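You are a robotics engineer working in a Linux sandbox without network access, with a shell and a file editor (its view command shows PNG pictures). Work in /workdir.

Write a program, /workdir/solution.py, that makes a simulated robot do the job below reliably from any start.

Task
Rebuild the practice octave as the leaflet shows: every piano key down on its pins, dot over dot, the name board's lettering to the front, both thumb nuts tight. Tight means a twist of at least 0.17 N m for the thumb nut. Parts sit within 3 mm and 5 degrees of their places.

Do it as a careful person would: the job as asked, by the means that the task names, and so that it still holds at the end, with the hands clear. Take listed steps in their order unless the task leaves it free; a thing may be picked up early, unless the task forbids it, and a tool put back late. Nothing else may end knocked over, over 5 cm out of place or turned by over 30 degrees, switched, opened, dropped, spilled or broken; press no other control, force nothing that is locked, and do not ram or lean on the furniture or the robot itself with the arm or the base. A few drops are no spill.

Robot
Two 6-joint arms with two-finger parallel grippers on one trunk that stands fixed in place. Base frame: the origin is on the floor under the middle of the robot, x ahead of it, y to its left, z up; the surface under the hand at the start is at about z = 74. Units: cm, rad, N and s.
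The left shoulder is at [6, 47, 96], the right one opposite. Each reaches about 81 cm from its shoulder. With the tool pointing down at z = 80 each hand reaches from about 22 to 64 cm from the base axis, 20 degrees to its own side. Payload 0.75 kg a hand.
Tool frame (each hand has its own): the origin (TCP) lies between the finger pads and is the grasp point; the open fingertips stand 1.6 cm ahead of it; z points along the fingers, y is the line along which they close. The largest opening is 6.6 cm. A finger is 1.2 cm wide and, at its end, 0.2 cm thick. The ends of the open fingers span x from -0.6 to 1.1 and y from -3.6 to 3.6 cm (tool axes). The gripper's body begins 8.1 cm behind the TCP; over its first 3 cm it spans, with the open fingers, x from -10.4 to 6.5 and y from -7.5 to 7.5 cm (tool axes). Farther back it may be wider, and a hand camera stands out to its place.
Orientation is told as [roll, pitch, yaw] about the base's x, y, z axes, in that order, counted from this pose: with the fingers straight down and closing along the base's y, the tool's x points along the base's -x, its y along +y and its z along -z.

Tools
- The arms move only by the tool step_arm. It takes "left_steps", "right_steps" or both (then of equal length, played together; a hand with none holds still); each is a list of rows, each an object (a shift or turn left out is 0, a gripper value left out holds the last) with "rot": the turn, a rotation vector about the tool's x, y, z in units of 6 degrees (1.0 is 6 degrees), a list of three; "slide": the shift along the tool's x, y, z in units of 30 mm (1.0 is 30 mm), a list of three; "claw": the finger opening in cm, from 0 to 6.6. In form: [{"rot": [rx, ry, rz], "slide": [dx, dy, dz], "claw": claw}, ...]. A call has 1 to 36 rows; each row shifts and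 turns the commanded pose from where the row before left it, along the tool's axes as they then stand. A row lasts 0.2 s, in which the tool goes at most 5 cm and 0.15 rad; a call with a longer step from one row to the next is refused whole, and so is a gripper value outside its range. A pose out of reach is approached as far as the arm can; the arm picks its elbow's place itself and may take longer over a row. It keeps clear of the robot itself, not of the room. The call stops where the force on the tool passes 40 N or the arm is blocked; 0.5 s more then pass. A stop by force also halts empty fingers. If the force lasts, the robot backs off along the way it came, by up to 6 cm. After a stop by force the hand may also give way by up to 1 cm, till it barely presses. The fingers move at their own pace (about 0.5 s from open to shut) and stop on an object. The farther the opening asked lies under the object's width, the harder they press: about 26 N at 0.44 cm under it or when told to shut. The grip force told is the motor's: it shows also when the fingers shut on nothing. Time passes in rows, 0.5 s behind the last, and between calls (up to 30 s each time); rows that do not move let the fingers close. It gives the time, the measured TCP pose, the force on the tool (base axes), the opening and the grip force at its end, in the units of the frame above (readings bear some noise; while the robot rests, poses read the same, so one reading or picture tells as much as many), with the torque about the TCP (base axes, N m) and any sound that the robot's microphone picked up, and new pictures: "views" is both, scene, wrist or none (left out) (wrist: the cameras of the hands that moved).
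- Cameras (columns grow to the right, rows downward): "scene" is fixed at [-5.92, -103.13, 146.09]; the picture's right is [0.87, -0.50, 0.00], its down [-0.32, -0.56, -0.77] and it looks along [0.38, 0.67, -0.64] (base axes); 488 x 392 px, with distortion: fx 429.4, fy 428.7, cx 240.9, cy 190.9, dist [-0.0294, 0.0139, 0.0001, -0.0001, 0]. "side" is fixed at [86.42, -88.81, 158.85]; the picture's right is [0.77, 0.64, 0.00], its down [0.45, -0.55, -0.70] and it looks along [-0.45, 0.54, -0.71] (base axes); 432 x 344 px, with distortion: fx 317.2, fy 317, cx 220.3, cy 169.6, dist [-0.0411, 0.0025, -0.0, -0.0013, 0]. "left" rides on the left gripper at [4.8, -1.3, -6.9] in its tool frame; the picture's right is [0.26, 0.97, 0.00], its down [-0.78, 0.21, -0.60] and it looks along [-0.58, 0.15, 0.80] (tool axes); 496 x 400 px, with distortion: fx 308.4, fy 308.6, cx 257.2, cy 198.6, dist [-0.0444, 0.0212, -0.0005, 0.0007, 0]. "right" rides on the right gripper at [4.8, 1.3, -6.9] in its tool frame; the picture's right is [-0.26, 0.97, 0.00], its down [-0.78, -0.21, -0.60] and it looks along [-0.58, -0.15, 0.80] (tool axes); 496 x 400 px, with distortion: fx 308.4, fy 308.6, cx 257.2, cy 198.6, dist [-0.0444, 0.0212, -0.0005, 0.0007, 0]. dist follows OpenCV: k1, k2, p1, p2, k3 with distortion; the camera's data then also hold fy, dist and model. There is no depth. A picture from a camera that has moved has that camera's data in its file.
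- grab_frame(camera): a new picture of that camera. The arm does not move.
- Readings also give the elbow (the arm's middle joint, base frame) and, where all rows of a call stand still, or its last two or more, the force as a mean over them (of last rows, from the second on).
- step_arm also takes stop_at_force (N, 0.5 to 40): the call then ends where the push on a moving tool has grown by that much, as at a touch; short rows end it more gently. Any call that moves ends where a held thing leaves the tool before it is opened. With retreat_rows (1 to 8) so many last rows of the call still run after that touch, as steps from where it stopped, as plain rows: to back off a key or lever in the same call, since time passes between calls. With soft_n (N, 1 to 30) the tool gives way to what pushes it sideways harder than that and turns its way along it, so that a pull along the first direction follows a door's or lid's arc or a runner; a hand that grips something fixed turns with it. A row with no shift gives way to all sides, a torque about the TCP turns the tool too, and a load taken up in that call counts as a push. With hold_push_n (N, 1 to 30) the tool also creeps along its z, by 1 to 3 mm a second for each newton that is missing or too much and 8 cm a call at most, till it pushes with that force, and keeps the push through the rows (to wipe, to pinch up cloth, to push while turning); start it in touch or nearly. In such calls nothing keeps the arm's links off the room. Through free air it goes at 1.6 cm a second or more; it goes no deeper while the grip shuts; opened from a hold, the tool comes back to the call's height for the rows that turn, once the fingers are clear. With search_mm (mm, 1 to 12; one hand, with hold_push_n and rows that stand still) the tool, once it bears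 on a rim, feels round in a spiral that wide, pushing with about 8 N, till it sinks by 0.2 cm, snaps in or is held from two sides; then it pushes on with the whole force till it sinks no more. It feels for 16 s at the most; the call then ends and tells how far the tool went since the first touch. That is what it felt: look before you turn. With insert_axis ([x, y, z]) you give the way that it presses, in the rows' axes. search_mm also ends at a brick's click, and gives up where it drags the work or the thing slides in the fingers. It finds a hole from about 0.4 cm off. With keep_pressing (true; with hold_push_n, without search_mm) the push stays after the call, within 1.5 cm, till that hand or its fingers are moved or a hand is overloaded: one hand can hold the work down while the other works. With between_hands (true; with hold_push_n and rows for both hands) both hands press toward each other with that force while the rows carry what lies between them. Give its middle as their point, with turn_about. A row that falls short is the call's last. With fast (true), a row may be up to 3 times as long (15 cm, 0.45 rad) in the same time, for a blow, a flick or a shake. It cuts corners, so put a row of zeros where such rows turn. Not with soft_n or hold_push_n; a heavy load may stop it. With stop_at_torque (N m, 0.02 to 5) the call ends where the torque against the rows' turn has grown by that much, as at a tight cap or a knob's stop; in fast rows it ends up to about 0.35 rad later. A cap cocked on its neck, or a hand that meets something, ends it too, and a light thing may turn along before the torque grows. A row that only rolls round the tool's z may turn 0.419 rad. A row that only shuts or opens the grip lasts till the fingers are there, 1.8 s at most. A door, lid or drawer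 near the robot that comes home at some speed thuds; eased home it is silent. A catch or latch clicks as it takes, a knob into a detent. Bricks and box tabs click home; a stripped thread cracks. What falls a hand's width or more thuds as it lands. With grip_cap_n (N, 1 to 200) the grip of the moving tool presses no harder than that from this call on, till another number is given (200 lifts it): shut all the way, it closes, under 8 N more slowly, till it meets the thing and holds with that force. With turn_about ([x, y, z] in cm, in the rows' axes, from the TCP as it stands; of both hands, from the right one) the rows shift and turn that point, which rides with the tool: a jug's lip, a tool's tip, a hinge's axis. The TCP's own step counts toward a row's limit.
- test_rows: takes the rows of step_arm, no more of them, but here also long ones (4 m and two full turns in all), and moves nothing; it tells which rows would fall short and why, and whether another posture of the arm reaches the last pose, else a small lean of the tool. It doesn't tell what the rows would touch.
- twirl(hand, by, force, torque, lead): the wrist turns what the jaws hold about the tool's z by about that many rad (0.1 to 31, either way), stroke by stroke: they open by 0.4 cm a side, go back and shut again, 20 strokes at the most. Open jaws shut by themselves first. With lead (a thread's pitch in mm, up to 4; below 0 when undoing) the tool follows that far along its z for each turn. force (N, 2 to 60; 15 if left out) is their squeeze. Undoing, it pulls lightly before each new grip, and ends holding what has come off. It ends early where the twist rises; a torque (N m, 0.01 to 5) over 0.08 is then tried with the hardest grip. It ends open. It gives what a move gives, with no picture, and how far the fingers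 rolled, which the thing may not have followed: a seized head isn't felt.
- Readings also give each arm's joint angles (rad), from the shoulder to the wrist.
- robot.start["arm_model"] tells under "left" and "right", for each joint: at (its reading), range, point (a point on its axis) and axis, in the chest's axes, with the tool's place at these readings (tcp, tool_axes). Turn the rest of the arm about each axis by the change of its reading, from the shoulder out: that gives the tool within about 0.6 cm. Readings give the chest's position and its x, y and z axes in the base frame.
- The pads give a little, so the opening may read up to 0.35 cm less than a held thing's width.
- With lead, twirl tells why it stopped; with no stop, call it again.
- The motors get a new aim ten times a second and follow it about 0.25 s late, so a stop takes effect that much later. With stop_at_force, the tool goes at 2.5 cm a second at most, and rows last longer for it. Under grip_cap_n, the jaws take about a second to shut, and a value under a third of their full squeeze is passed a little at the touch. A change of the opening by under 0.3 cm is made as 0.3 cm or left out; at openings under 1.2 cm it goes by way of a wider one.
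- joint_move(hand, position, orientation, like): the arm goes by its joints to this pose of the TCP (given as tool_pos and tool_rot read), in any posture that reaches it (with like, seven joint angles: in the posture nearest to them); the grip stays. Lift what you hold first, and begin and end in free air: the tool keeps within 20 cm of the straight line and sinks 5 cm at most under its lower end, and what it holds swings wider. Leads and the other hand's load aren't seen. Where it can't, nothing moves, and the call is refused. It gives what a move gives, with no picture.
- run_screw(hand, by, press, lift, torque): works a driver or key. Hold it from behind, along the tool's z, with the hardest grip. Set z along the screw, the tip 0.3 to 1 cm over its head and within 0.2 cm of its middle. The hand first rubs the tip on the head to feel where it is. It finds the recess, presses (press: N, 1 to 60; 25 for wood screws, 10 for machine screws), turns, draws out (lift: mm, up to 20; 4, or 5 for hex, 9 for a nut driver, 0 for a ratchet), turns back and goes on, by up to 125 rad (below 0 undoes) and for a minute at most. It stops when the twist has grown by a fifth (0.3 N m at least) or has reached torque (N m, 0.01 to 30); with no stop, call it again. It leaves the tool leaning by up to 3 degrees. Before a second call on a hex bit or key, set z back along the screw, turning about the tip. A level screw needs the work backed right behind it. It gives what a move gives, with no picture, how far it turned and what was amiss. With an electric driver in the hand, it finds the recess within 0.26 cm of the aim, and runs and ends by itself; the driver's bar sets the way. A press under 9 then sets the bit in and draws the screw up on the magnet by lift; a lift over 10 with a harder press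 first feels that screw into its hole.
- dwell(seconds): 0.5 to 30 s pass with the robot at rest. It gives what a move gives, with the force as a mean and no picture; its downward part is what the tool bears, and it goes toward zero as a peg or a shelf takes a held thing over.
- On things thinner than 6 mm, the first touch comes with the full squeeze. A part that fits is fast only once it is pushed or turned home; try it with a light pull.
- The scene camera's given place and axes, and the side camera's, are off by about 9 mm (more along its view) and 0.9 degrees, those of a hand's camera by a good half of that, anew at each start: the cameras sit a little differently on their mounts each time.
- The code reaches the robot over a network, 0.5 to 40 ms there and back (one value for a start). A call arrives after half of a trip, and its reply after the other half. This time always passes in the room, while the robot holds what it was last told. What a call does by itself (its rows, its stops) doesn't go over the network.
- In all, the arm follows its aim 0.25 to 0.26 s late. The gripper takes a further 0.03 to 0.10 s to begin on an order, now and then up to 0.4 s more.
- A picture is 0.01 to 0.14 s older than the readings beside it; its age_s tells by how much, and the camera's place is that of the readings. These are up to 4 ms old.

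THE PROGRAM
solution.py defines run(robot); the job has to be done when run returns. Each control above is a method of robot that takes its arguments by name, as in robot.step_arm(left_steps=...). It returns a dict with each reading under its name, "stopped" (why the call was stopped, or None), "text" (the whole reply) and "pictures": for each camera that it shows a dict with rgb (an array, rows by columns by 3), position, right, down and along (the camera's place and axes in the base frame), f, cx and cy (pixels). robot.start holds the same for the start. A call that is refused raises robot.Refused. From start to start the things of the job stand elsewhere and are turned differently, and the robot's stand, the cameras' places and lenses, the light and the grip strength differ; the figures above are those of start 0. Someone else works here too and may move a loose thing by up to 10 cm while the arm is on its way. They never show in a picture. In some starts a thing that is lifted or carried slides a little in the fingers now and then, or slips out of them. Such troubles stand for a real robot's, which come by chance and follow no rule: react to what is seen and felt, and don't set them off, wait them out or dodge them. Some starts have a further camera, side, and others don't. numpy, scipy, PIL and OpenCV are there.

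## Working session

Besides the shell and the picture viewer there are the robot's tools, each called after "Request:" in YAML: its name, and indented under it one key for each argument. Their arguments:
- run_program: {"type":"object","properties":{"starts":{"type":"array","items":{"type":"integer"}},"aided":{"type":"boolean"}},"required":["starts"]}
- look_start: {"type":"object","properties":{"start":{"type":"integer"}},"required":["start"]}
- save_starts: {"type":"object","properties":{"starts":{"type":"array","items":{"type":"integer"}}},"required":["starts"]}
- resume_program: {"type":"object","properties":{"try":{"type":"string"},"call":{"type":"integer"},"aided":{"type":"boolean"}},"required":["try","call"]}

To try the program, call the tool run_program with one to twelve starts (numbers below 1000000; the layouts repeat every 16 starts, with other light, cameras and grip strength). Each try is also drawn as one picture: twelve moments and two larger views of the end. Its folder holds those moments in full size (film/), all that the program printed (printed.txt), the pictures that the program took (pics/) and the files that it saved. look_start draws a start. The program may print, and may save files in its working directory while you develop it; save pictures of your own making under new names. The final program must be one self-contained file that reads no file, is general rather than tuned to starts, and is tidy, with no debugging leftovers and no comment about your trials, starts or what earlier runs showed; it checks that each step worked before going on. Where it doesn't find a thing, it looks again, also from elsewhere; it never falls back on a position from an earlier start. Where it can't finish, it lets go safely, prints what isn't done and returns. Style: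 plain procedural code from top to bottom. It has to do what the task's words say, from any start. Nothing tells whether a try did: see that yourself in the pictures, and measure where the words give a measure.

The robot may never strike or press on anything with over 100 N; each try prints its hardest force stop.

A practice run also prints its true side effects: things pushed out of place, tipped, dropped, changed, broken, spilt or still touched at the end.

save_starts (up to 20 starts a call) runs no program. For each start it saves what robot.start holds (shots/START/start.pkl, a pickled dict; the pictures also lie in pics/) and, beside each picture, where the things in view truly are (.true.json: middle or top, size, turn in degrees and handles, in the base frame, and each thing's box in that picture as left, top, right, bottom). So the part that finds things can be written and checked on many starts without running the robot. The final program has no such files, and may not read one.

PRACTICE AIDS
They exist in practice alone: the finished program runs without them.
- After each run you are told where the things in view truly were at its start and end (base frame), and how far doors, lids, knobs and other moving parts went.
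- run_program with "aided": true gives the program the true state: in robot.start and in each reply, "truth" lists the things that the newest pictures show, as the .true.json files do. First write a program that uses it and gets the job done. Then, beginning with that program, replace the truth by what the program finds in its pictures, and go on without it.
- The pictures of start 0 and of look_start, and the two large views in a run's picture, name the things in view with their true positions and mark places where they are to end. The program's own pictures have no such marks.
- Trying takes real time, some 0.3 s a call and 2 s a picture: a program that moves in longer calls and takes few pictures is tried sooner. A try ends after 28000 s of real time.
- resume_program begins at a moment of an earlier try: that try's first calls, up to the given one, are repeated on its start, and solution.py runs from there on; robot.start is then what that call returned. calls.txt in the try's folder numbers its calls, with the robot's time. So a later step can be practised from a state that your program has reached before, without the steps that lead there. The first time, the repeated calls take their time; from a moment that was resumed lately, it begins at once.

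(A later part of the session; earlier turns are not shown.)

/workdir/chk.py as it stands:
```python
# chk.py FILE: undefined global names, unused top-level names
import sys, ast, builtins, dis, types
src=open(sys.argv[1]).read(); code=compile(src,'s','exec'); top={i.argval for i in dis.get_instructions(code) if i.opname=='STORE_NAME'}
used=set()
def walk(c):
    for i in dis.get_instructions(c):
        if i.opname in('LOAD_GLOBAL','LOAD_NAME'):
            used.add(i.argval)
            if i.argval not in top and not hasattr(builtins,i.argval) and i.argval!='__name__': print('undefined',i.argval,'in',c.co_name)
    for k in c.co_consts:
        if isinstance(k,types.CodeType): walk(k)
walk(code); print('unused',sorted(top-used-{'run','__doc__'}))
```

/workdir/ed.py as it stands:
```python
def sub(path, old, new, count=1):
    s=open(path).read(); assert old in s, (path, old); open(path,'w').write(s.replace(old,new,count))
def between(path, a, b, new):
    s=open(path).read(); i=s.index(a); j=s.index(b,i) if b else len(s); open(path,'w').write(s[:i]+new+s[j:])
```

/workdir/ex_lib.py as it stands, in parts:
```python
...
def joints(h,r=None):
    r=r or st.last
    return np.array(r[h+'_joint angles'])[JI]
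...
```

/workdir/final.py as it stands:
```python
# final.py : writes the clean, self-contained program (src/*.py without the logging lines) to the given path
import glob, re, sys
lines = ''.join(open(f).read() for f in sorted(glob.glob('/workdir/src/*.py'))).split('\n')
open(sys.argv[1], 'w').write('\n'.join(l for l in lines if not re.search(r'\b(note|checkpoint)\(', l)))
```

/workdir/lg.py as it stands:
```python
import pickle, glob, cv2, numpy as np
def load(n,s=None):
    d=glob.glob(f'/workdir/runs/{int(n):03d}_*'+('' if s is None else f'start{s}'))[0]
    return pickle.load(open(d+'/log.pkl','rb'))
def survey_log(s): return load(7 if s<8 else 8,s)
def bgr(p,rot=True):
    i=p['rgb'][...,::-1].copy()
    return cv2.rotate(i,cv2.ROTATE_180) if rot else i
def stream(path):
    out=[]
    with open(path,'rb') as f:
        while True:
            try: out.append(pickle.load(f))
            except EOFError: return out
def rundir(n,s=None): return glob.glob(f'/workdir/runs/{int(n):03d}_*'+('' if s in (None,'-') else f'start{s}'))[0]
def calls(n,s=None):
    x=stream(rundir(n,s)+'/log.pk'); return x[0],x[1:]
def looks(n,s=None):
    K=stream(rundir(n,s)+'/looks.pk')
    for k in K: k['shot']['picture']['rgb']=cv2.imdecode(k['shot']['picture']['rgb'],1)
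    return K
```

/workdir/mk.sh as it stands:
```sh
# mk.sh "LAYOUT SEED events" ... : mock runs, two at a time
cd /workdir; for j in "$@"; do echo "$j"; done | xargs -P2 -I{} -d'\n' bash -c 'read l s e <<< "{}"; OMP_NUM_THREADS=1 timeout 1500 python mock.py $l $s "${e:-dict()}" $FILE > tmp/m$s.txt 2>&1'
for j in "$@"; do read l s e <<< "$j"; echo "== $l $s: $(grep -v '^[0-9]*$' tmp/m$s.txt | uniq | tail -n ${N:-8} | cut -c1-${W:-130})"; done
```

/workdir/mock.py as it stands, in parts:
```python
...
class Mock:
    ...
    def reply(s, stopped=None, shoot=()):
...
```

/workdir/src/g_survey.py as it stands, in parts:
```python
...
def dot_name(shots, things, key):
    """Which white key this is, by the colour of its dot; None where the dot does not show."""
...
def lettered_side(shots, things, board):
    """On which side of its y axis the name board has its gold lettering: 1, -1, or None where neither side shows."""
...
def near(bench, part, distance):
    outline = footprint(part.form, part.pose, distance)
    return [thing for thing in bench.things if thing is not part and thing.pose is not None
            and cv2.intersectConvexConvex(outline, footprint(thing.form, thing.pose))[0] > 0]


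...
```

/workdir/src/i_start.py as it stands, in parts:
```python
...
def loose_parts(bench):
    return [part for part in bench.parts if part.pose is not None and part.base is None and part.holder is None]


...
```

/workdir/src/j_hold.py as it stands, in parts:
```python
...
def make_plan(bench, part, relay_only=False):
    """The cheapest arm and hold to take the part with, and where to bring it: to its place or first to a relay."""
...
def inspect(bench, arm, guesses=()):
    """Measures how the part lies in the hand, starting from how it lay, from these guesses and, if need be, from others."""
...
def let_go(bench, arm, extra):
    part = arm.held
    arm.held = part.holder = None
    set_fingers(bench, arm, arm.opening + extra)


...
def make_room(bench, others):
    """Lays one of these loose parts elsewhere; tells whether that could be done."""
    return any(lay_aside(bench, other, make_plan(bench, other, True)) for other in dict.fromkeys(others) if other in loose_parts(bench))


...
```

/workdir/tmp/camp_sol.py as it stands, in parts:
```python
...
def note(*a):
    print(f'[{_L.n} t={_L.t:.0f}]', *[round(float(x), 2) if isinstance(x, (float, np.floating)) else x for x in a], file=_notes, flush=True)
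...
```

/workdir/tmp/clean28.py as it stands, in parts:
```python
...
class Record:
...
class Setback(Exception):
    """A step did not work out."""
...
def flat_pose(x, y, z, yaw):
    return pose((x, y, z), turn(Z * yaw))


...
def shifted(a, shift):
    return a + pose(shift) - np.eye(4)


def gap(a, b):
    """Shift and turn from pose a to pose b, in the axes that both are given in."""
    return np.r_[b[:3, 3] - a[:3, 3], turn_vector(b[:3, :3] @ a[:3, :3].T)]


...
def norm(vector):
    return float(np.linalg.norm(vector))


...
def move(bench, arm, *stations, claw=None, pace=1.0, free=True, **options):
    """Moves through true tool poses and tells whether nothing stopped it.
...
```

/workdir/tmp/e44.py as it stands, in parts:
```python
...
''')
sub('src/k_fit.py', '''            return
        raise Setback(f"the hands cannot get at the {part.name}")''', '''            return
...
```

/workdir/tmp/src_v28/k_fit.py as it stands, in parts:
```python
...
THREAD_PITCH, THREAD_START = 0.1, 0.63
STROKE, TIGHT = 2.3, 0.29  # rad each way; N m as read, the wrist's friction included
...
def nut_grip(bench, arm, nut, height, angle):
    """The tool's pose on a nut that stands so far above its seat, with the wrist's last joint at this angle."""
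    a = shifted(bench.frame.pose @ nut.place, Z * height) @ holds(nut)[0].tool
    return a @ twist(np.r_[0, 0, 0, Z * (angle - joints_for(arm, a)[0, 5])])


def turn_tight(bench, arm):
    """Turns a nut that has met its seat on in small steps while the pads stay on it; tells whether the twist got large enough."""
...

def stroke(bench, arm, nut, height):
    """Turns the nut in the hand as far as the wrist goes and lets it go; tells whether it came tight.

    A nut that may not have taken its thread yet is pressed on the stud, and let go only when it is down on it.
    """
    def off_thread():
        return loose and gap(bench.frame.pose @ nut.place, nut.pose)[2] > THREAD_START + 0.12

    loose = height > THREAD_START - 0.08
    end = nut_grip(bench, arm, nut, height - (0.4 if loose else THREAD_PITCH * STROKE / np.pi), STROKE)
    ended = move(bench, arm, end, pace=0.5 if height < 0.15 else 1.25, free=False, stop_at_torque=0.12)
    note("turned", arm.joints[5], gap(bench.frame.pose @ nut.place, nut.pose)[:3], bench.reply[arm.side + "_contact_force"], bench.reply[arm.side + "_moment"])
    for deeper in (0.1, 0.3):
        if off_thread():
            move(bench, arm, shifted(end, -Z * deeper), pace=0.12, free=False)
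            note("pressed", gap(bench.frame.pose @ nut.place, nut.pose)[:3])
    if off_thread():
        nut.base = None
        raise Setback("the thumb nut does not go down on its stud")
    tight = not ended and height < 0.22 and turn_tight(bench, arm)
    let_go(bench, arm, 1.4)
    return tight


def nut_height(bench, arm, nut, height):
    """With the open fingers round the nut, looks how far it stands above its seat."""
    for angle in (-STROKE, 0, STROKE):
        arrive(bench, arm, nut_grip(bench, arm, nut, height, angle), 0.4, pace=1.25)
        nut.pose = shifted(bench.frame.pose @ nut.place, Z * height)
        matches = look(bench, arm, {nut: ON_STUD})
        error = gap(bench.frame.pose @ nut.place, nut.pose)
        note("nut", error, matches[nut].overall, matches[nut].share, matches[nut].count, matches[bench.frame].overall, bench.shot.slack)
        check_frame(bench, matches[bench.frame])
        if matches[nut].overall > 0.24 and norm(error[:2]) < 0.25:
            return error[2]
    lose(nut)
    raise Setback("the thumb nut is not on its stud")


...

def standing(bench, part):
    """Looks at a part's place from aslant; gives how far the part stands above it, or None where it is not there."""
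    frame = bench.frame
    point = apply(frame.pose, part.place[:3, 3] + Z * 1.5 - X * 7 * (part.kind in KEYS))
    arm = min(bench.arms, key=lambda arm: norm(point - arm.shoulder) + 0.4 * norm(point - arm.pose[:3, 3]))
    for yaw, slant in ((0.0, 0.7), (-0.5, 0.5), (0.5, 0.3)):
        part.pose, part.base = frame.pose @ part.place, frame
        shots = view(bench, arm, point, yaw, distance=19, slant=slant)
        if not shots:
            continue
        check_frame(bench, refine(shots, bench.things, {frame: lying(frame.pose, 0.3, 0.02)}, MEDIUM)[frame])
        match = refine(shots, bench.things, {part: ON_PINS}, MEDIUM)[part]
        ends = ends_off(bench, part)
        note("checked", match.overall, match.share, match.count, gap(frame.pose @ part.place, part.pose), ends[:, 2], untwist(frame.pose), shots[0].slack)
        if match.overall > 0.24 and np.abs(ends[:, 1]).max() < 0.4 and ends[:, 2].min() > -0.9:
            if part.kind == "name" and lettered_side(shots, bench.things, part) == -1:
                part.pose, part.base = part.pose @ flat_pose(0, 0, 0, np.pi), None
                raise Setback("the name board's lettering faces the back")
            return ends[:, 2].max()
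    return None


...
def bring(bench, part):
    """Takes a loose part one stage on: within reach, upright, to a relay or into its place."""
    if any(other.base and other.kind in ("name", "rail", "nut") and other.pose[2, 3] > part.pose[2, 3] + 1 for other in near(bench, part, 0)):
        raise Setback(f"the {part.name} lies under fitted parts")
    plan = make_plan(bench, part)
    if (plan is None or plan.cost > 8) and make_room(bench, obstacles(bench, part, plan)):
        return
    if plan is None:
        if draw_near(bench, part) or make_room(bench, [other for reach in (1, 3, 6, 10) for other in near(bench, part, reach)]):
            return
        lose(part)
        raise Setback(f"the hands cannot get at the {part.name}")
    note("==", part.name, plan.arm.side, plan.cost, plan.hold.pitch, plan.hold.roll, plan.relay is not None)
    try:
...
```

```bash
cd /workdir && cat src/i_start.py; cat src/h_room.py
```

```text
# ---------------------------------------------------------------- getting to know the bench

FIRST_VIEWS = {  # x, y, z, yaw and pitch of the tool
    "right": ((28, -60, 100, 0.26, 0.25), (48, -60, 99, 0.26, 0.15), (50, -42, 99, 0.26, 0.1), (28, -42, 100, 0.26, 0.25),
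              (26, -26, 100, 0.26, 0.25), (46, -24, 98, 0.26, 0.05), (27, -9, 100, 0.26, 0.25)),
    "left": ((28, 46, 100, -0.26, 0.25), (50, 44, 99, -0.26, 0.15), (49, 30, 99, -0.26, 0.15), (28, 32, 100, -0.26, 0.25),
             (28, 19, 100, -0.26, 0.25), (47, 17, 98, -0.26, 0.05), (45, 4, 98, -0.45, 0.05), (27, 5, 100, -0.26, 0.25)),
}


def set_up(robot):
    bench = Record(robot=robot, arms=[make_arm(robot.start, side) for side in ("right", "left")], parts=make_parts(),
                   frame=make_part("frame", "fixed", frame_solids()), platform=make_platform(),
                   backdrop=np.full((len(MAP_XS), len(MAP_YS)), 99.0), doubt=None, least_match=0.15, upset=False)
    bench.things = [bench.frame, bench.platform, *bench.parts]
    read_arms(bench, robot.start)
    return bench


def sweep(bench, arm):
    """Shots of the arm's half of the table, each time from a little elsewhere."""
    make_way(bench, arm)
    shots, aside = [], (0, 5, -5)[arm.sweeps % 3]
    arm.sweeps += 1
    for x, y, z, yaw, pitch in FIRST_VIEWS[arm.side]:
        travel(bench, arm, drawn_in(arm, hand_pose((x, y + aside, z), yaw - aside / 20, pitch)), claw=6.6)
        shots.append(snap(bench, arm))
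    return shots


def calibrate(bench):
    """Looks over the table with both hands, finds the frame and learns the errors of the joints and cameras."""
    shots, seen = [], []
    for arm in bench.arms:
        own = sweep(bench, arm)
        arm.mount = twist(np.median([mount_in(shot) for shot in own], axis=0))
        arm.table_hue = commonest_hue(own)
        if bench.frame.pose is None:
            find_frame(bench, arm, own[-3:])
        middle, close = apply(bench.frame.pose, (12, 0, BOARD)), []
        for turned, slant in ((0, 0.5), (-1.0, 0.3), (1.2, 0.2)):
            close += view(bench, arm, middle, heading(arm, middle) + turned, distance=24 + 3 * arm.sweeps, slant=slant)
        seen.append(find_frame(bench, arm, close + own[-1:]))
        shots += own + close
    join_arms(bench, seen)
    refine(shots, [bench.frame, bench.platform], {bench.frame: lying(bench.frame.pose, 10, 0.3)}, MEDIUM, bench.arms)
    return shots


def loose_parts(bench):
    return [part for part in bench.parts if part.pose is not None and part.base is None and part.holder is None]


def freedom(part, shift, angle):
    """The spread of a loose part's pose: one that rests on a level top can only slide and turn."""
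    return np.repeat([shift, angle], 3) * [1, 0.3, 0.3, 1, 0.5, 0.5] if part.askew else lying(part.pose, shift, angle)


def survey(bench):
    """Finds the frame and the parts."""
    shots = calibrate(bench)
    locate(bench, shots)
    spreads = {thing: lying(thing.pose, 1, 0.1) for thing in [bench.frame, *loose_parts(bench)]}
    matches = refine(shots, bench.things, spreads, FINE, bench.arms)
    for part in sorted(loose_parts(bench), key=lambda part: matches[part].overall):
        if taken(bench, part, part.pose):
            lose(part)
    map_table(bench, shots)
    bench.home = bench.frame.pose
    return True


def complete_survey(bench):
    """Seeks what the first look round missed; of parts that are alike, the leftmost is then meant for the leftmost place."""
    seek_all(bench)
    for kind in ("black", "cheek", "nut"):
        alike = [part for part in loose_parts(bench) if part.kind == kind]
        for part, a in zip(alike, sorted((part.pose for part in alike), key=lambda a: -a[1, 3])):
            part.pose = a
    return True


def place_frame(bench, a):
    bench.frame.pose = a
    for part in bench.parts:
        if part.base:
            part.pose = a @ part.place


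def check_frame(bench, match):
    if match.count > 200 and match.overall < bench.least_match:
        bench.doubt = match.overall
        raise Setback("the frame does not look as it should")


def seek_frame(bench):
    """Finds the frame anew, with what is on it, near where it was."""
    frame, before = bench.frame, bench.frame.pose
    middle = apply(before, (12, 0, BOARD))
    solids = frame.solids + [Record(points=apply(part.place, item.points), paint=item.paint, traced=False)
                             for part in bench.parts if part.base for item in part.solids]
    pattern, area = stencil(shape(solids), pose(Z * TABLE)), patch_round(before, 15)
    arms = sorted((arm for arm in bench.arms if not arm.held), key=lambda arm: norm(middle - arm.shoulder))
    for arm, distance in itertools.product(arms, (28, 38)):
        shots = [shot for turned in (0, -0.8, 0.8) for shot in view(bench, arm, middle, heading(arm, middle) + turned, distance=distance)]
        tried = []
        for score, a in [(0, before), *search(shots, [pattern], area, yaw_of(before) + np.arange(-0.6, 0.61, 0.04), 1)[0]]:
            place_frame(bench, a)
            match = refine([Record(**vars(shot)) for shot in shots], bench.things, {frame: lying(a, 1, 0.05)}, WIDE)[frame]
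            tried.append((min(match.overall, 1.3 * match.share), frame.pose))
        score, a = max(tried, key=lambda item: item[0])
        note("frame sought", [s for s, a in tried], gap(before, a))
        place_frame(bench, a if score > 0.25 else before)
        if score > 0.25:
            unmoved = bench.doubt and norm(gap(before, a) * [1, 1, 1, 20, 20, 20]) < 0.4
            bench.least_match, bench.doubt = 0.7 * bench.doubt if unmoved else 0.15, None
            return take_stock(bench, shots)
    raise Setback("the frame is not in sight")


def views_round(bench, a, length):
    """Shots of the place where a thing of this half length was in the pose a, and of what lies round it."""
    shots, middle = [], np.r_[a[:2, 3], 2 + (SHELF if over_shelf(a) else TABLE)]
    arm = nearest_arm(bench, middle)
    for ahead, aside in ((0, 0), (-1, 0), (0, 1), (1, 0), (0, -1)):
        shift = turn(Z * yaw_of(a)) @ (ahead * max(length, 7), aside * 8, 0)
        yaw = np.arctan2(shift[1], shift[0]) if ahead else heading(arm, middle)
        shots += view(bench, arm, middle + shift, yaw, distance=25, slant=0.45)
    return shots


def absent(match):
    return match.count > 70 and match.overall < 0.14


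def take_stock(bench, shots):
    """Fits the shots to what is known, and forgets the loose parts that are no longer where they were."""
    spreads = {part: freedom(part, 0.3, 0.02) for part in loose_parts(bench)}
    matches = refine(shots, bench.things, {bench.frame: lying(bench.frame.pose, 0.1, 0.005), **spreads}, MEDIUM)
    for part in spreads:
        if absent(matches[part]):
            note("absent", part.name, matches[part].overall, matches[part].share, matches[part].count)
            lose(part)


def seek(bench, part):
    """Looks for a part round where it was last seen, then over the whole table, and then round what looked like it there."""
    before, finds = part.last_seen, []
    for close, enough in ((True, SURE), (False, np.inf), (True, LIKELY)):
        if close and part.last_seen is None:
            continue
        area = patch_round(part.last_seen, 18) if close else patch(*WORKTOP)
        shots = views_round(bench, part.last_seen, part.form.high[0]) if close else sum((sweep(bench, arm) for arm in bench.arms), [])
        take_stock(bench, shots)
        score, a = best_pose(bench, shots, part, area)
        note("sought", part.name, close, score, a is not None and untwist(a))
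        finds += [Record(score=score, shots=shots, pose=a)] * close
        for find in sorted(finds, key=lambda find: -find.score):
            if find.score > enough and part.pose is None:
                adopt(bench, find.shots, part, find.pose)
        if part.pose is not None:
            break
        part.last_seen = a if score > 0.6 * LIKELY else part.last_seen
    part.sought = True
    part.unmoved = before is not None and part.pose is not None and np.abs(apply(part.pose - before, part_points(part))).max() < 0.5


def seek_all(bench):
    """Seeks the parts that have gone missing, since the hands could run into them."""
    for part in bench.parts:
        if part.pose is None and not part.sought:
            seek(bench, part)


# ---------------------------------------------------------------- room for the hands

LEAFLET_LEAN = 0.25


def lattice(first, second, counts):
    """Points that fill the solid between two rectangles, each given as (xs, ys, z)."""
    u, v, w = (share.ravel() for share in np.meshgrid(*(np.linspace(0, 1, count) for count in counts)))
    ends = [np.c_[xs[0] + u * (xs[1] - xs[0]), ys[0] + v * (ys[1] - ys[0]), np.full(len(u), z)] for xs, ys, z in (first, second)]
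    return ends[0] + w[:, None] * (ends[1] - ends[0])


def block(xs, ys, zs, counts):
    return lattice((xs, ys, zs[0]), (xs, ys, zs[1]), counts)


FINGER_POINTS = np.vstack([lattice(((-0.2, 0.8), (0, 0.16), 1.63), ((-1.35, 1.43), (0.32, 1.6), -1.55), (5, 2, 8)),
                           lattice(((-1.5, 1.5), (0.36, 1.8), -2.0), ((-2.5, 2.1), (0.6, 3.0), -4.4), (5, 3, 4)),
                           block((-3.2, 3.25), (0.55, 3.1), (-5.2, -7.5), (5, 2, 2))])
BODY_POINTS = np.vstack([block((-2.5, 2.5), (-7.5, 7.5), (-8, -11), (3, 9, 2)), block((-10.4, -4), (-2.2, 2.2), (-8, -12), (4, 3, 2)),
                         block((3, 6.5), (-2.6, 2.6), (-6, -9), (3, 3, 2)), block((-3, 3), (-3, 3), (-13, -22), (2, 2, 4))])
HAND_BALLS = np.array([(0, 0, -0.5, 2.5), (0, 3.5, -5, 3.5), (0, -3.5, -5, 3.5), (0, 5, -9.5, 3.2), (0, -5, -9.5, 3.2),
                       (-7.5, 0, -10, 3.6), (4, 0, -7.5, 3.2), (0, 0, -11, 4.5), (0, 0, -16, 4.5)])


def hand_points(opening):
    finger = FINGER_POINTS + Y * opening / 2
    return np.vstack([finger, finger * [1, -1, 1], BODY_POINTS])


def clearance(bench, points, ignored=()):
    """About how far the points are from the nearest thing; below zero inside one."""
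    least = 3.0
    for thing in bench.things:
        if thing.pose is not None and thing not in ignored:
            own = apply(inverse(thing.pose), points)
            own = own[((own > thing.form.low - least) & (own < thing.form.high + least)).all(1)]
            if len(own):
                corners = thing.form.corners
                close = ((corners.max(1) > own.min(0) - least) & (corners.min(1) < own.max(0) + least)).all(1)
                planes = thing.form.planes[close]
                least = (planes[..., :3] @ own.T + planes[..., 3:]).max(1).min(initial=least)
    upright = points - LEAFLET_LEAN * (points[:, 2:] - TABLE) * X
    return min(least, bench.backdrop[cells_at(upright)].min() - 0.5)


def map_table(bench, shots):
    """Notes which map cells are table, and how far each is from the large things behind the parts, such as the leaflet."""
    table = make_maps(shots, [(TABLE, "table")], bench.things)[0] > 0.45
    bench.worktop = cv2.morphologyEx(table.astype(np.uint8), cv2.MORPH_CLOSE, np.ones((15, 15)))
    large = cv2.morphologyEx((~table & (MAP_XS > 57)[:, None]).astype(np.uint8), cv2.MORPH_OPEN, np.ones((35, 35)))
    bench.backdrop = cv2.distanceTransform(1 - large, cv2.DIST_L2, 5) * CELL


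def arm_balls(arm, a):
    """Middles and radii of balls that together hold the arm when its tool has the pose a."""
    q = joints_for(arm, a)[0]
    elbow = arm.shoulder + UPPER_ARM * turn(Z * q[0]) @ turn(Y * (q[1] + ELBOW_LEAN)) @ Z
    forearm = np.linspace(elbow, apply(a, -Z * HAND), 7)
    return np.vstack([apply(a, HAND_BALLS[:, :3]), forearm]), np.r_[HAND_BALLS[:, 3], [4.5] * 7]


def arm_gap(bench, arm, a):
    """How near the arm comes to the other one when its tool has the pose a."""
    other = other_arm(bench, arm)
    fixed, radii = arm_balls(other, other.pose)
    return (np.linalg.norm(arm_balls(arm, a)[0][:, None] - fixed, axis=2) - radii - radii[:, None]).min()


def room_at(bench, arm, poses, opening):
    """The room that the hand and what it holds have in each of these poses."""
    points = hand_points(opening)
    if arm.held:
        points = np.vstack([points, apply(arm.held.grip, part_points(arm.held))])
    return np.array([min(arm_gap(bench, arm, a) - 1.5, clearance(bench, apply(a, points), [arm.held])) for a in poses])


def drawn_in(arm, a, spare=0.4):
    """The pose, moved toward the shoulder as far as the reach requires."""
    wrist = wrists(arm, a[None])[0]
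    level = np.sqrt(max((REACH - spare) ** 2 - wrist[2] ** 2, 1))
    return shifted(a, -wrist * [1, 1, 0] * max(1 - level / norm(wrist[:2]), 0))


def ways_to(arm, target):
    """Lists of stations from where the hand is to the target, the low and short ones first."""
    hub = arm.shoulder + [28, -arm.sign * 18, 0]
    for aside in (0 * X, 3 * X, -3 * X, 3 * Y, -3 * Y):
        start = drawn_in(arm, shifted(arm.pose, aside), 0.1)
        for height, by_hub in ((0, False), (84, False), (87, False), (90, False), (94, False), (92, True), (100, True)):
            ends = [drawn_in(arm, shifted(a, Z * max(height - a[2, 3], 0))) for a in (start, target)]
            middle = route(arm, ends)
            middle = pose((*hub[:2], height), middle[len(middle) // 2][:3, :3])
            stations = ((start, aside.any()), (ends[0], height > start[2, 3]), (middle, by_hub), (ends[1], height > target[2, 3]))
            yield [a for a, needed in stations if needed] + [target]


def travel(bench, arm, target, claw=None):
    """Takes the hand to a pose above the work, on the lowest way that leaves it room, and a load more room."""
    arm.trim = np.eye(4)
    read_arms(bench, bench.reply)
    ends, best = np.array([arm.pose, target]), (-np.inf, -np.inf, None)
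    opening = arm.opening if claw is None else max(claw, arm.opening)
    at_ends = room_at(bench, arm, ends, opening)
    for number, stations in enumerate(ways_to(arm, target)):
        if best[1] >= 0 or (number == 7 and best[0] >= 0):
            break
        path = route(arm, [arm.pose, *stations], 0.5)
        if spare_reach(arm, path, 0.13).min() > -0.6:
            room, away = room_at(bench, arm, path, opening), np.linalg.norm(path[:, None, :2, 3] - ends[:, :2, 3], axis=2)
            wanted = np.minimum((at_ends - 0.1 * np.abs(at_ends) - 0.1 + 0.25 * away).min(1), 2.5 if arm.held else 1.2)
            lack = min((room - np.minimum(wanted, 0.3)).min(), 0)
            best = max(best, (lack, (room - wanted).min(), stations), key=lambda item: item[:2])
    if best[0] < 0:
        raise Setback("there is no free way for the hand")
    if not move(bench, arm, *best[2], claw=claw):
        raise Setback("the hand met something on its way")


def make_way(bench, arm):
    """Parks the other arm at its own side."""
    other = other_arm(bench, arm)
    rest = hand_pose((30, other.sign * 52, 99), -other.sign * 0.2)
    if norm(other.pose[:3, 3] - rest[:3, 3]) > 12:
        travel(bench, other, rest)


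def snap(bench, arm):
    play(bench, arm, [{}], views="wrist")
    return take_shot(bench, arm)


def trim_by(bench, shot):
    """Corrects the arm's pose by what was learnt from its newest shot."""
    shot.arm.trim = camera_pose(shot) @ inverse(camera_pose(shot) @ inverse(twist(shot.slack)))
    read_arms(bench, bench.reply)
    bench.shot = shot


def look(bench, arm, spreads, slack=CAMERA_SPREAD):
    """Takes a picture and fits the camera and the things named in spreads to it."""
    shot = snap(bench, arm)
    matches = refine([shot], bench.things, spreads, MEDIUM, slack=slack)
    trim_by(bench, shot)
    return matches


def behind_shelf(point, eye):
    """Whether the shelf's edge hides a point before it, or nearly, from an eye above the shelf."""
    return eye[0] < SHELF_EDGE < point[0] and np.interp(SHELF_EDGE, (eye[0], point[0]), (eye[2], point[2] - 2)) < SHELF


def viewpoint(bench, arm, point, yaw, distance=22.0, slant=0.35):
    """A tool pose within reach from which the camera sees the point: as near as may be to this heading and slant."""
    sight = arm.mount[:3, :3] @ np.array([0, -0.17, 1]) / np.hypot(0.17, 1)
    choices = []
    for turned, tilt, farther in itertools.product((0, 0.4, -0.4, 0.8, -0.8, 1.3, -1.3), (0, 0.2, 0.4, 0.6), (0, 5, 10, 16)):
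        a = hand_pose((0, 0, 0), yaw + turned, 0.45 - slant - tilt)
        a[:3, 3] = point - a[:3, :3] @ (arm.mount[:3, 3] + sight * (distance + farther))
        choices.append((abs(turned) + 2 * tilt + farther / 12 + 1.5 * behind_shelf(point, apply(a, arm.mount[:3, 3])), a))
    for cost, a in sorted(choices, key=lambda choice: choice[0]):
        if spare_reach(arm, a)[0] > 0.5 and a[2, 3] > 82 and room_at(bench, arm, [a], 6.6)[0] > 2:
            return a
    return None


def view(bench, arm, point, yaw, **wishes):
    """A list with one shot of the point, or with none where it cannot be seen."""
    a = viewpoint(bench, arm, point, yaw, **wishes)
    if a is None:
        return []
    make_way(bench, arm)
    travel(bench, arm, a, claw=None if arm.held else 6.6)
    return [snap(bench, arm)]


def heading(arm, point):
    return np.arctan2(point[1] - arm.shoulder[1], point[0] - arm.shoulder[0])


def nearest_arm(bench, point):
    return min(bench.arms, key=lambda arm: norm(point - arm.shoulder))
```

```bash
cd /workdir && cat > tmp/e49.py <<'EOF'
from ed import *
between('src/k_fit.py', "def stroke(", "def nut_height(", '''def stroke(bench, arm, nut, height):
    """Turns the nut in the hand as far as the wrist goes and lets it go; tells whether it came tight.

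    A nut that may not have taken its thread yet is pressed on the stud, and let go only when it is down on it.
    """
    def off(aside, above):
        error = gap(bench.frame.pose @ nut.place, nut.pose)
        return loose and (norm(error[:2]) > aside or error[2] > THREAD_START + above)

    loose = height > THREAD_START - 0.08
    end = nut_grip(bench, arm, nut, height - (0.4 if loose else THREAD_PITCH * STROKE / np.pi), STROKE)
    ended = move(bench, arm, end, pace=0.5 if height < 0.15 else 1.25, free=False, stop_at_torque=0.12)
    note("turned", arm.joints[5], gap(bench.frame.pose @ nut.place, nut.pose)[:3], bench.reply[arm.side + "_contact_force"], bench.reply[arm.side + "_moment"])
    for deeper in (0.1, 0.3):
        if off(np.inf, 0.12):
            move(bench, arm, shifted(end, -Z * deeper), pace=0.12, free=False)
            note("pressed", gap(bench.frame.pose @ nut.place, nut.pose)[:3])
    if off(0.35, np.inf):
        inspect(bench, arm)
        note("aside", gap(bench.frame.pose @ nut.place, nut.pose)[:3])
    if off(0.45, 0.12):
        nut.base = None
        raise Setback("the thumb nut does not go down on its stud")
    tight = not ended and height < 0.22 and turn_tight(bench, arm)
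    let_go(bench, arm, 1.4)
    return tight


''')
sub('src/k_fit.py', '''def standing(bench, part):''', '''def check_marks(bench, shots, part):
    """Makes sure that a part in its place shows its lettering or the right dot; a key mistaken for another is taken off again."""
    if part.kind == "name" and lettered_side(shots, bench.things, part) == -1:
        part.pose, part.base = part.pose @ flat_pose(0, 0, 0, np.pi), None
        raise Setback("the name board's lettering faces the back")
    name = dot_name(shots, bench.things, part) if part.kind in ("white", "wide") else None
    note("dot", part.name, name)
    for other in loose_parts(bench):
        if other.name == name:
            part.pose, part.base, other.pose = other.pose, None, part.pose
            raise Setback(f"the {name} sits in the place of the {part.name}")


def standing(bench, part):''')
sub('src/k_fit.py', '''            if part.kind == "name" and lettered_side(shots, bench.things, part) == -1:
                part.pose, part.base = part.pose @ flat_pose(0, 0, 0, np.pi), None
                raise Setback("the name board's lettering faces the back")
            return''', '''            check_marks(bench, shots, part)
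            return''')
EOF
python - < tmp/e49.py; cat src/b_parts.py | sed -n 95,193p; grep -n "def lose" -A14 src/*.py
```

```text
    It is held so deep, for its fitting at one of the grips along it. Over its place it clears the frame at the
    first height, clears its pins at the second and is let go at the third, or higher by no more than the fourth.
    """
    return dict(zip(("clear", "entry", "drop", "leeway"), heights), width=width, depth=depth, grips=grips, spare_grips=spare_grips)


KEYS, BARS = ("white", "wide", "black"), ("strip", "name", "rail")
KINDS = {
    "white": handling(1.27, 1.05, (4.5,), (2.5, 0.5, 6.5, -2.0, -5.0, 9.0, -10.0), (5.2, 3.3, 1.25, 0.45)),
    "wide": handling(2.22, 1.05, (4.5,), (2.5, 0.5, 6.5, -2.0, -5.0, 9.0, -10.0), (5.2, 3.3, 1.25, 0.45)),
    "black": handling(1.24, 1.05, (2.1,), (0.5, 4.0, -4.5, 7.0, -7.5), (4.2, 3.3, 1.25, 0.45)),
    "cheek": handling(2.37, 1.05, (0.0, 2.0), (-1.5, -2.7, 3.5, 4.8), (6.3, 1.5, 0.1, 0.45)),
    "strip": handling(1.1, 0.75, (0.0,), (-4.0, 4.0, -7.0, 7.0), (3.8, 1.9, 0.2, 0.38)),
    "name": handling(1.0, 1.4, (0.0,), (-4.0, 4.0, -6.0, 6.0), (3.6, 2.95, 0.2, 0.45)),
    "rail": handling(1.75, 0.85, (0.0,), (-4.0, 4.0), (3.4, 2.6, 0.15, 0.45)),
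    "nut": handling(2.47, 1.05, (0.0,), (), (2.2, 1.4, 0.55, 0.2)),
    "handle": handling(0.9, 0.8, (0.0,), (-2.5, 2.5, -5.0, 5.0), (0, 0, 0, 0)),
}


def make_part(name, kind, solids, place=None, tail=0.0):
    """A part has its origin in the middle of its underside; place is where it belongs on the frame, its base once fitted."""
    return Record(name=name, kind=kind, solids=solids, form=shape(solids), place=place, tail=tail, swing=0.0, pose=None,
                  last_seen=None, sought=False, unmoved=False, askew=False, holder=None, base=None, done=False, **KINDS.get(kind, {}))


def lose(part):
    part.pose, part.last_seen, part.sought, part.base, part.done = None, part.pose, False, None, False


@functools.lru_cache(4000)
def section(part, along):
    """The middle, the width and the height of a part at a place along it."""
    corners = part.form.corners
    corners = corners[(corners[..., 0].min(1) < along) & (corners[..., 0].max(1) > along)]
    low, high = corners.min((0, 1)), corners.max((0, 1))
    return (along, (low[1] + high[1]) / 2, high[2] / 2), high[1] - low[1], high[2]


@functools.lru_cache
def part_points(part):
    """Points along the edges of a part."""
    if part.kind == "nut":
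        return np.vstack(part.form.corners[:2, ::2]) * [0.99, 0.99, 1]
    sections = [section(part, along) for along in np.linspace(-0.99, 0.99, int(2 * part.form.high[0]) + 1) * part.form.high[0]]
    return np.array([np.add(middle, (0, y * width, z * height)) for middle, width, height in sections
                     for y in (-0.5, 0.5) for z in (-0.5, 0.5)])


def turned_over(part, vector):
    """A turn about the part's middle."""
    middle = pose((0, part.tail, section(part, 0.0)[2] / 2))
    return middle @ pose(matrix=turn(vector)) @ inverse(middle)


def tilted(part, side, pitch):
    """The pose of a part over the origin, turned about its length by so many quarters, with its lowest point at zero."""
    a = pose(matrix=turn(Y * pitch)) @ turned_over(part, -X * side * np.pi / 2)
    return shifted(a, -Z * apply(a, part_points(part))[:, 2].min())


def resting(part, side):
    """The same, pitched as it comes to rest on a level top."""
    poses = (tilted(part, side, pitch) for pitch in np.arange(-6, 7) / 100)
    return min(poses, key=lambda a: apply(a, section(part, 0.0)[0])[2])


def sides_up(part, steepness=0.45):
    """The sides from which a hand can come at the part as it lies."""
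    return [side for side in range(4) if part.pose[2, :3] @ turn(X * side * np.pi / 2) @ Z > steepness]


def nut_lie(a):
    """The pose of a nut spun about its axis till its x axis is level, and by how many quarters it is turned over about that."""
    tilt = np.arccos(np.clip(a[2, 2], -1, 1))
    return pose(a[:3, 3], turn(Z * np.arctan2(-a[0, 2], a[1, 2])) @ turn(-X * tilt)), tilt / (np.pi / 2)


def make_platform():
    """The top of the robot's own stand, which serves as a shelf between the hands."""
    platform = make_part("platform", "fixed", [box((-20, SHELF_EDGE), (-59, 59), (SHELF_UNDERSIDE, SHELF), "shelf", False)])
    platform.pose = np.eye(4)
    return platform


def make_parts():
    """The parts in the leaflet's order."""
    across = np.pi / 2
    parts = [make_part(colour + " key", "wide" if colour == "pink" else "white", white_key_solids(colour),
                       flat_pose(13.0, y, KEY_BED, 0), WHITE_KEYS[colour]) for colour, y in zip(WHITE_KEYS, WHITE_YS)]
    for left, key in zip(parts, parts[1:]):
        key.swing = 0.01 * (left.tail - key.tail > -0.3)
    parts += [make_part("black key", "black", black_key_solids(), flat_pose(15.35, y, KEY_BED, 0)) for y in BLACK_YS]
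    parts += [make_part("cheek block", "cheek", cheek_solids(), flat_pose(6.0, y, BOARD, 0)) for y in (SIDE_Y, -SIDE_Y)]
    parts += [make_part("front strip", "strip", bar_solids(23.85, 1.1, 2.2, "mahogany"), flat_pose(-0.8, 0, BOARD, across)),
              make_part("name board", "name", name_board_solids(), flat_pose(13.2, 0, BOARD + 3.2, across)),
              make_part("rail", "rail", rail_solids(), flat_pose(STUD_X, 0, STUD_FOOT, across))]
    parts += [make_part("thumb nut", "nut", nut_solids(), flat_pose(STUD_X, y, STUD_FOOT + 1.2, 0)) for y in (SIDE_Y, -SIDE_Y)]
    return parts
src/b_parts.py:121:def lose(part):
src/b_parts.py-122-    part.pose, part.last_seen, part.sought, part.base, part.done = None, part.pose, False, None, False
src/b_parts.py-123-
src/b_parts.py-124-
src/b_parts.py-125-@functools.lru_cache(4000)
src/b_parts.py-126-def section(part, along):
src/b_parts.py-127-    """The middle, the width and the height of a part at a place along it."""
src/b_parts.py-128-    corners = part.form.corners
src/b_parts.py-129-    corners = corners[(corners[..., 0].min(1) < along) & (corners[..., 0].max(1) > along)]
src/b_parts.py-130-    low, high = corners.min((0, 1)), corners.max((0, 1))
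src/b_parts.py-131-    return (along, (low[1] + high[1]) / 2, high[2] / 2), high[1] - low[1], high[2]
src/b_parts.py-132-
src/b_parts.py-133-
src/b_parts.py-134-@functools.lru_cache
src/b_parts.py-135-def part_points(part):
```

```bash
cd /workdir && cat > tmp/e50.py <<'EOF'
from ed import *
sub('src/k_fit.py', '''    plan = make_plan(bench, part)
    if (plan is None or plan.cost > 8)''', '''    placed = Record(**{**vars(part), "pose": bench.frame.pose @ part.place})
    if make_room(bench, [other for other in near(bench, placed, 0) if other is not part]):
        return
    plan = make_plan(bench, part)
    if (plan is None or plan.cost > 8)''')
EOF
python - < tmp/e50.py; cat build.sh; cat main.py; cat memprof.py; sed -n 1,60p mock.py
```

```text
#!/bin/bash
# build.sh [main file] [resume state]: dev build with logging shim
cd /workdir; (cat src/*.py $1; echo "RESUME = '${2:+/workdir/$2}'"; cat shim.py) > solution.py; python -m py_compile solution.py
# python memprof.py LAYOUT SEED events file : mock run with an RSS sampler
import sys, threading, time, runpy, os
main=threading.main_thread().ident; peak={}; trace=[]
def watch():
    while True:
        time.sleep(.02); f=sys._current_frames()[main]; st=[]
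        while f:
            if 'mock.py' not in f.f_code.co_filename and '/workdir' in f.f_code.co_filename or 'solution' in f.f_code.co_filename: st.append(f.f_code.co_name)
            f=f.f_back
        k=next((n for n in st if n in('make_maps','search','relay_plan','free_spots','refine','holds','meeting','round_patches','expected_paints','travel','frame_shift','stencil','commonest_hue','has_room')),'other'); r=rss()
        peak[k]=max(peak.get(k,0),r); trace.append(r)
threading.Thread(target=watch,daemon=True).start()
sys.argv[0]='mock.py'
runpy.run_path('/workdir/mock.py',run_name='__main__')
print(sorted(peak.items(),key=lambda i:-i[1])); n=len(trace)//25; print('min',[min(trace[i:i+n]) for i in range(0,len(trace)-n,n)]); print('max',[max(trace[i:i+n]) for i in range(0,len(trace)-n,n)])
# mock.py LAYOUT SEED "events" [file] : my own rough stand-in for the robot (kinematic; only falls are simulated), to catch slips in the code. Output in runs/900_start<SEED>
# events: dict(fitted=N parts already on the frame, drop={grasp no: calls later}, slide={grasp no: (calls later, along, pitch)}, put={part no: pose}, fall={part no: pose})
import sys, os, runpy, mujoco
from dev import *
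from lg import calls
layout, seed = int(sys.argv[1]), int(sys.argv[2]); EV = eval(sys.argv[3]) if len(sys.argv) > 3 else {}
rng = np.random.default_rng(seed)
def render(bodies, pic, up):
    H, W = 400, 496; f = pic['f']
    u, v = (np.arange(W) - pic['cx']) / f, (np.arange(H) - pic['cy']) / pic['fy']
    depth = np.full((H, W), 999., np.float32); img = np.zeros((H, W, 3), np.float32) + (150, 160, 130)
    for form, a in bodies:
        C = apply(a, form.corners); P = form.planes @ inverse(a)
        for c, p, paint in zip(C, P, form.paint):
            if c[:, 2].max() < 0.1: continue
            if c[:, 2].min() < 0.1: i0, i1, j0, j1 = 0, H, 0, W
            else:
                o = c[:, :2] / c[:, 2:]; j0, j1 = np.searchsorted(u, (o[:, 0].min(), o[:, 0].max())); i0, i1 = np.searchsorted(v, (o[:, 1].min(), o[:, 1].max()))
            if i0 >= i1 or j0 >= j1: continue
            p = np.unique(p, axis=0).astype(np.float32)
            s = p[:, 0, None, None] * u[None, None, j0:j1].astype(np.float32) + p[:, 1, None, None] * v[None, i0:i1, None].astype(np.float32) + p[:, 2, None, None]
            d = -p[:, 3, None, None] / np.where(np.abs(s) < 1e-9, 1e-9, s)
            e = np.where(s < 0, d, -np.inf); en = e.max(0)
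            hit = (en > 0) & (en < np.where(s >= 0, d, np.inf).min(0)) & (en < depth[i0:i1, j0:j1])
            if not hit.any(): continue
            L = LOG_PAINTS[paint]; col = np.exp(L - (0.29 * (1 - np.clip(p[:, :3] @ up, 0, 1)) * (L.mean() - 3.3))[:, None]) - 15
            depth[i0:i1, j0:j1][hit] = en[hit]; img[i0:i1, j0:j1][hit] = col[e[:, hit].argmax(0)]
    return np.clip(cv2.GaussianBlur(img, (0, 0), 0.8) + rng.normal(0, 2, img.shape), 0, 255).astype(np.uint8)
def fall(part, others, velocity=np.zeros(6)):
    assets, k = [], [0]
    def geoms(t, a):
        out = ''
        for s in t.solids:
            if np.ptp(s.points[:, 2]) < 0.1: continue
            pts = s.points.copy()
            if t.kind != 'fixed': pts[:, 2] = np.where(np.abs(pts[:, 2] - SHADE) < 1e-6, 0, pts[:, 2])
            k[0] += 1; assets.append(f'<mesh name="m{k[0]}" vertex="{" ".join(map(str, (apply(a, pts) / 100).ravel()))}"/>'); out += f'<geom type="mesh" mesh="m{k[0]}" density="600" friction=".5 .003 .0001"/>'
        return out
    world = ''.join(geoms(t, t.pose) for t in others if norm(t.pose[:2, 3] - part.pose[:2, 3]) < 50 or t.kind == 'fixed')
    q = Rotation.from_matrix(part.pose[:3, :3]).as_quat()[[3, 0, 1, 2]]
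    body = f'<body pos="{" ".join(map(str, part.pose[:3, 3] / 100))}" quat="{" ".join(map(str, q))}"><freejoint/>{geoms(part, np.eye(4))}</body>'
    m = mujoco.MjModel.from_xml_string(f'<mujoco><option timestep=".0005"/><default><geom solref=".003 1"/></default><asset>{"".join(assets)}</asset><worldbody><geom type="plane" size="3 3 1" pos="0 0 .74" friction=".5 .003 .0001"/>{world}{body}</worldbody></mujoco>')
    d = mujoco.MjData(m); d.qvel[:] = velocity
    mujoco.mj_step(m, d, 4000)
    part.pose = pose(d.qpos[:3] * 100, Rotation.from_quat(d.qpos[3:][[1, 2, 3, 0]]).as_matrix())
def inside(t, pts):
    own = apply(inverse(t.pose), pts); P = t.form.planes
    return (P[..., :3] @ own.T + P[..., 3:]).max(1).min(0)
class Mock:
    class Refused(Exception): pass
    def __init__(s):
        s.start = calls(18, 33)[0]; s.t = 0; s.n = 0; s.grasps = 0; s.due = None
        home, poses = pickle.load(open('/workdir/tmp/layouts.pkl', 'rb'))[layout]
        s.parts = make_parts(); s.frame = make_part('frame', 'fixed', frame_solids()); s.frame.pose = shifted(home, EV.get('shift', (0, 0, 0))); s.platform = make_platform()
        for n, (p, o) in enumerate(zip(s.parts, poses)):
            p.pose = o; p.h = None
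            if p.kind == 'name': p.form = shape(p.solids + [box((x, x + .15), (.5, .515), (1.6, 2.3), 'brass') for x in np.arange(-4, 4, .45)])
            if n < EV.get('fitted', 0): p.pose, p.base = s.frame.pose @ p.place, s.frame
        s.things = [s.frame, s.platform, *s.parts]
        for n, a in EV.get('put', {}).items(): s.parts[n].pose = a
```

```bash
cd /workdir && cat > tmp/main_swap.py <<'EOF'

_complete = complete_survey
def complete_survey(bench):
    _complete(bench)
    a, b = bench.parts[0], bench.parts[3]
    a.pose, b.pose = b.pose, a.pose
    return True
EOF
./build.sh tmp/main_swap.py && cp solution.py tmp/swap_sol.py && ./build.sh main.py && python final.py tmp/cleanfile.py && python chk.py tmp/cleanfile.py
(OMP_NUM_THREADS=1 timeout 560 python memprof.py 8 2002 "dict(drop={3:3,12:3})" /workdir/tmp/cleanfile.py > tmp/mem.txt 2>&1 &) ; FILE=/workdir/tmp/swap_sol.py N=12 timeout 560 bash mk.sh "3 2001"; cat tmp/mem.txt | tail -8 | cut -c1-400
```

```text
unused []
== 3 2001:    <mock 218> hit green key -0.25 0
Setback: the red key is not in its place.
Setback: the red key is not where it was.
   <mock 254> hit frame 0.12 -0.33
   <mock 255> hit frame 0.45 -0.33
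   <mock 282> green key fell [ 3.438  0.254 -0.498 -0.034  0.092  0.03 ] up [-0.093 -0.033  0.995]
   <mock 282> hit green key -0.2 0
Setback: the teal key sits in the place of the red key.
Setback: the teal key is not where it was.
Setback: the hands cannot get at the place of the red key.
Not done: red key, orange key, yellow key, green key, teal key, blue key, purple key, pink key, black key, black key, black key, b
mock: placed 0 nuts [None, None] calls 343 real 257
   <mock 108> DROP orange key [30.19  -9.038 87.829]
   <mock 108> orange key fell [ 1.129 -0.756 -8.913 -0.039 -0.404  0.182] up [ 0.317 -0.235  0.919]
Setback: the orange key slipped out of the hand.
   <mock 299> DROP pink key [ 38.974 -28.506  84.672]
   <mock 299> pink key fell [-0.137  2.752 -4.313 -1.333  0.605 -0.797] up [ 0.047 -0.986  0.162]
```

```bash
cd /workdir && cat tmp/m2001.txt | grep -v '^[0-9]*$' | head -20 | cut -c1-160; W=150 ./nt.sh 900 2001 150 350 "SETBACK|sought|dot|checked|==" ; sed -n 1,50p src/b_parts.py | grep -n "WHITE_KEYS" ; cat tmp/mem.txt | tail -8 | cut -c1-400
```

```text
   <mock 79> green key fell [-0.027 -0.697 -1.086 -0.002  0.023 -0.001] up [-0.022 -0.003  1.   ]
Setback: the red key is not in its place.
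Setback: the red key is not where it was.
   <mock 218> green key fell [ 3.372  0.334 -0.513  0.006  0.068  0.041] up [-0.068  0.008  0.998]
   <mock 218> hit green key -0.25 0
Setback: the red key is not in its place.
Setback: the red key is not where it was.
   <mock 254> hit frame 0.12 -0.33
   <mock 255> hit frame 0.45 -0.33
   <mock 282> green key fell [ 3.438  0.254 -0.498 -0.034  0.092  0.03 ] up [-0.093 -0.033  0.995]
   <mock 282> hit green key -0.2 0
Setback: the teal key sits in the place of the red key.
Setback: the teal key is not where it was.
Setback: the hands cannot get at the place of the red key.
Setback: the hands cannot get at the place of the red key.
Setback: the hands cannot get at the place of the red key.
Not done: red key, orange key, yellow key, green key, teal key, blue key, purple key, pink key, black key, black key, black key, black key, black key, cheek blo
mock: placed 0 nuts [None, None] calls 343 real 257
[155] sought red key True 0.79 [36.095 -0.947 75.788 -0.002 3.139 0.043]
[155] == red key right 0.0 0 0 False
[199] == red key right 0.3 -0.1 0 False
[221] checked 0.2 0.02 320.0 [-0.03 0.011 0.176 0.005 0.036 0.031] [0.644 -0.292] [24.455 -16.151 74. -0. -0. -0.002] [0.048 -0.003 0.016 -0.001 -0.00
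[223] checked 0.38 0.03 327.0 [0.028 0.034 0.588 0.004 0.119 0.017] [2.132 -0.956] [24.455 -16.158 74. -0. -0. -0.002] [0.023 -0.012 0.011 -0.001 0. -
[225] checked 0.32 0.01 335.0 [-0.005 0.243 0.737 0.013 0.019 0.036] [0.98 0.494] [24.47 -16.157 74. -0. -0. -0.002] [0.012 0.041 0.01 0. 0. 0.]
[225] SETBACK the red key is not in its place
[235] sought red key True 0.42 [39.445 -7.7 77.7 -0.003 0.07 0.04]
[235] == red key right 1.9 0 0 True
[237] SETBACK the red key is not where it was
[248] sought red key True 0.45 [40.005 -7.678 77.667 -0.001 0.068 0.039]
[248] == red key right 1.9 0 0 True
[263] == red key right 0.3 -0.1 0 False
[285] checked 0.16 0.01 320.0 [-0.02 0.062 0.226 -0.008 0.008 0.031] [0.336 0.116] [24.461 -16.155 74. 0. -0. -0.002] [0.04 -0.001 0.016 -0.001 -0.001
[287] checked 0.36 0.02 329.0 [0.025 0.059 0.795 -0.024 0.12 0.017] [2.346 -0.757] [24.457 -16.159 74. -0. -0. -0.002] [0.018 -0.001 0.012 -0.001 0. 0
[287] dot red key teal key
[287] SETBACK the teal key sits in the place of the red key
[289] SETBACK the teal key is not where it was
[300] sought teal key True 0.33 [39.371 -7.431 77.757 -0.04 0.091 0.027]
[331] sought teal key False 0.3 [40.221 -7.338 77.752 -0.028 0.056 0.047]
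[342] sought teal key True 0.34 [51.615 -7.065 78.616 0.036 -3.057 0.092]
[342] SETBACK the hands cannot get at the place of the red key
[342] SETBACK the hands cannot get at the place of the red key
[342] SETBACK the hands cannot get at the place of the red key
11:WHITE_KEYS = {"red": 0.49, "orange": 0.0, "yellow": -0.49, "green": 0.49, "teal": 0.165, "blue": -0.165,
25:    for (colour, tail), y in zip(WHITE_KEYS.items(), WHITE_YS):
27:    fronts = [(3.0, y, 0.7, y + tail) for tail, y in zip(WHITE_KEYS.values(), WHITE_YS)]
   <mock 108> DROP orange key [30.19  -9.038 87.829]
   <mock 108> orange key fell [ 1.129 -0.756 -8.913 -0.039 -0.404  0.182] up [ 0.317 -0.235  0.919]
Setback: the orange key slipped out of the hand.
   <mock 299> DROP pink key [ 38.974 -28.506  84.672]
   <mock 299> pink key fell [-0.137  2.752 -4.313 -1.333  0.605 -0.797] up [ 0.047 -0.986  0.162]
```

```bash
cd /workdir && grep -n "place" mock.py | cut -c1-260; cat tmp/mem.txt | tail -8 | cut -c1-400
```

```text
58:            if n < EV.get('fitted', 0): p.pose, p.base = s.frame.pose @ p.place, s.frame
84:                    place = q.place @ flat_pose(0, 0, 0, yaw); e = gap(s.frame.pose @ place, p.pose)
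85:                    if norm(e[:2]) < .3 and e[2] < p.entry - .4 and (p.kind == 'nut' and abs(p.pose[2, 2]) > .99 or norm(e[3:]) < .06): return place
89:        place = s.seat(p)
90:        if place is not None:
91:            p.base, p.at = s.frame, place; p.h = (THREAD_START if p.h is None else p.h) if p.kind == 'nut' else None
92:            p.pose = s.frame.pose @ shifted(place, Z * (p.h or 0))
128:                p.pose = a.pose @ a.grip; place = s.seat(p) if p.kind == 'nut' else None
129:                if place is not None:
159:            for p in bench.parts[:EV['fitted']]: p.base, p.done, p.pose = bench.frame, True, bench.frame.pose @ p.place
163:    print('mock: placed', sum(p.base is not None for p in robot.parts), 'nuts', [p.h for p in robot.parts[-2:]], 'calls', robot.n, 'real', round(time.time() - t))
   <mock 108> DROP orange key [30.19  -9.038 87.829]
   <mock 108> orange key fell [ 1.129 -0.756 -8.913 -0.039 -0.404  0.182] up [ 0.317 -0.235  0.919]
Setback: the orange key slipped out of the hand.
   <mock 299> DROP pink key [ 38.974 -28.506  84.672]
   <mock 299> pink key fell [-0.137  2.752 -4.313 -1.333  0.605 -0.797] up [ 0.047 -0.986  0.162]
```

```bash
cd /workdir && sed -n 78,95p mock.py | cut -c1-260; ps aux | grep -c memprof; ps aux | grep memprof | head -3
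```

```text
                pic['rgb'] = render([(f, inverse(cam) @ b) for f, b in bodies], pic, cam[2, :3]); r['pictures'][side] = pic
        return r
    def seat(s, p):
        for q in s.parts:
            if q.kind == p.kind and (q.name == p.name):
                for yaw in (0, np.pi)[:1 + (p.kind in ('strip', 'rail', 'name'))]:
                    place = q.place @ flat_pose(0, 0, 0, yaw); e = gap(s.frame.pose @ place, p.pose)
                    if norm(e[:2]) < .3 and e[2] < p.entry - .4 and (p.kind == 'nut' and abs(p.pose[2, 2]) > .99 or norm(e[3:]) < .06): return place
    def release(s, a, velocity=np.zeros(6)):
        p, a.held = a.held, None
        if p is s.frame or any(b.held is p for b in s.arms.values()): return
        place = s.seat(p)
        if place is not None:
            p.base, p.at = s.frame, place; p.h = (THREAD_START if p.h is None else p.h) if p.kind == 'nut' else None
            p.pose = s.frame.pose @ shifted(place, Z * (p.h or 0))
        else:
            before = p.pose; p.base = p.h = None; fall(p, [t for t in s.things if t is not p], velocity); e = gap(before, p.pose)
            if norm(e[:3]) > .5 or norm(e[3:]) > .1: s.say(p.name, 'fell', e, 'up', p.pose[2, :3])
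3
agent    13788  0.0  0.0   7696  3176 ?        S    00:54   0:00 timeout 560 python memprof.py 8 2002 dict(drop={3:3,12:3}) /workdir/tmp/cleanfile.py
agent    13901  0.0  0.0   4320  2644 ?        S    00:59   0:00 grep memprof
```

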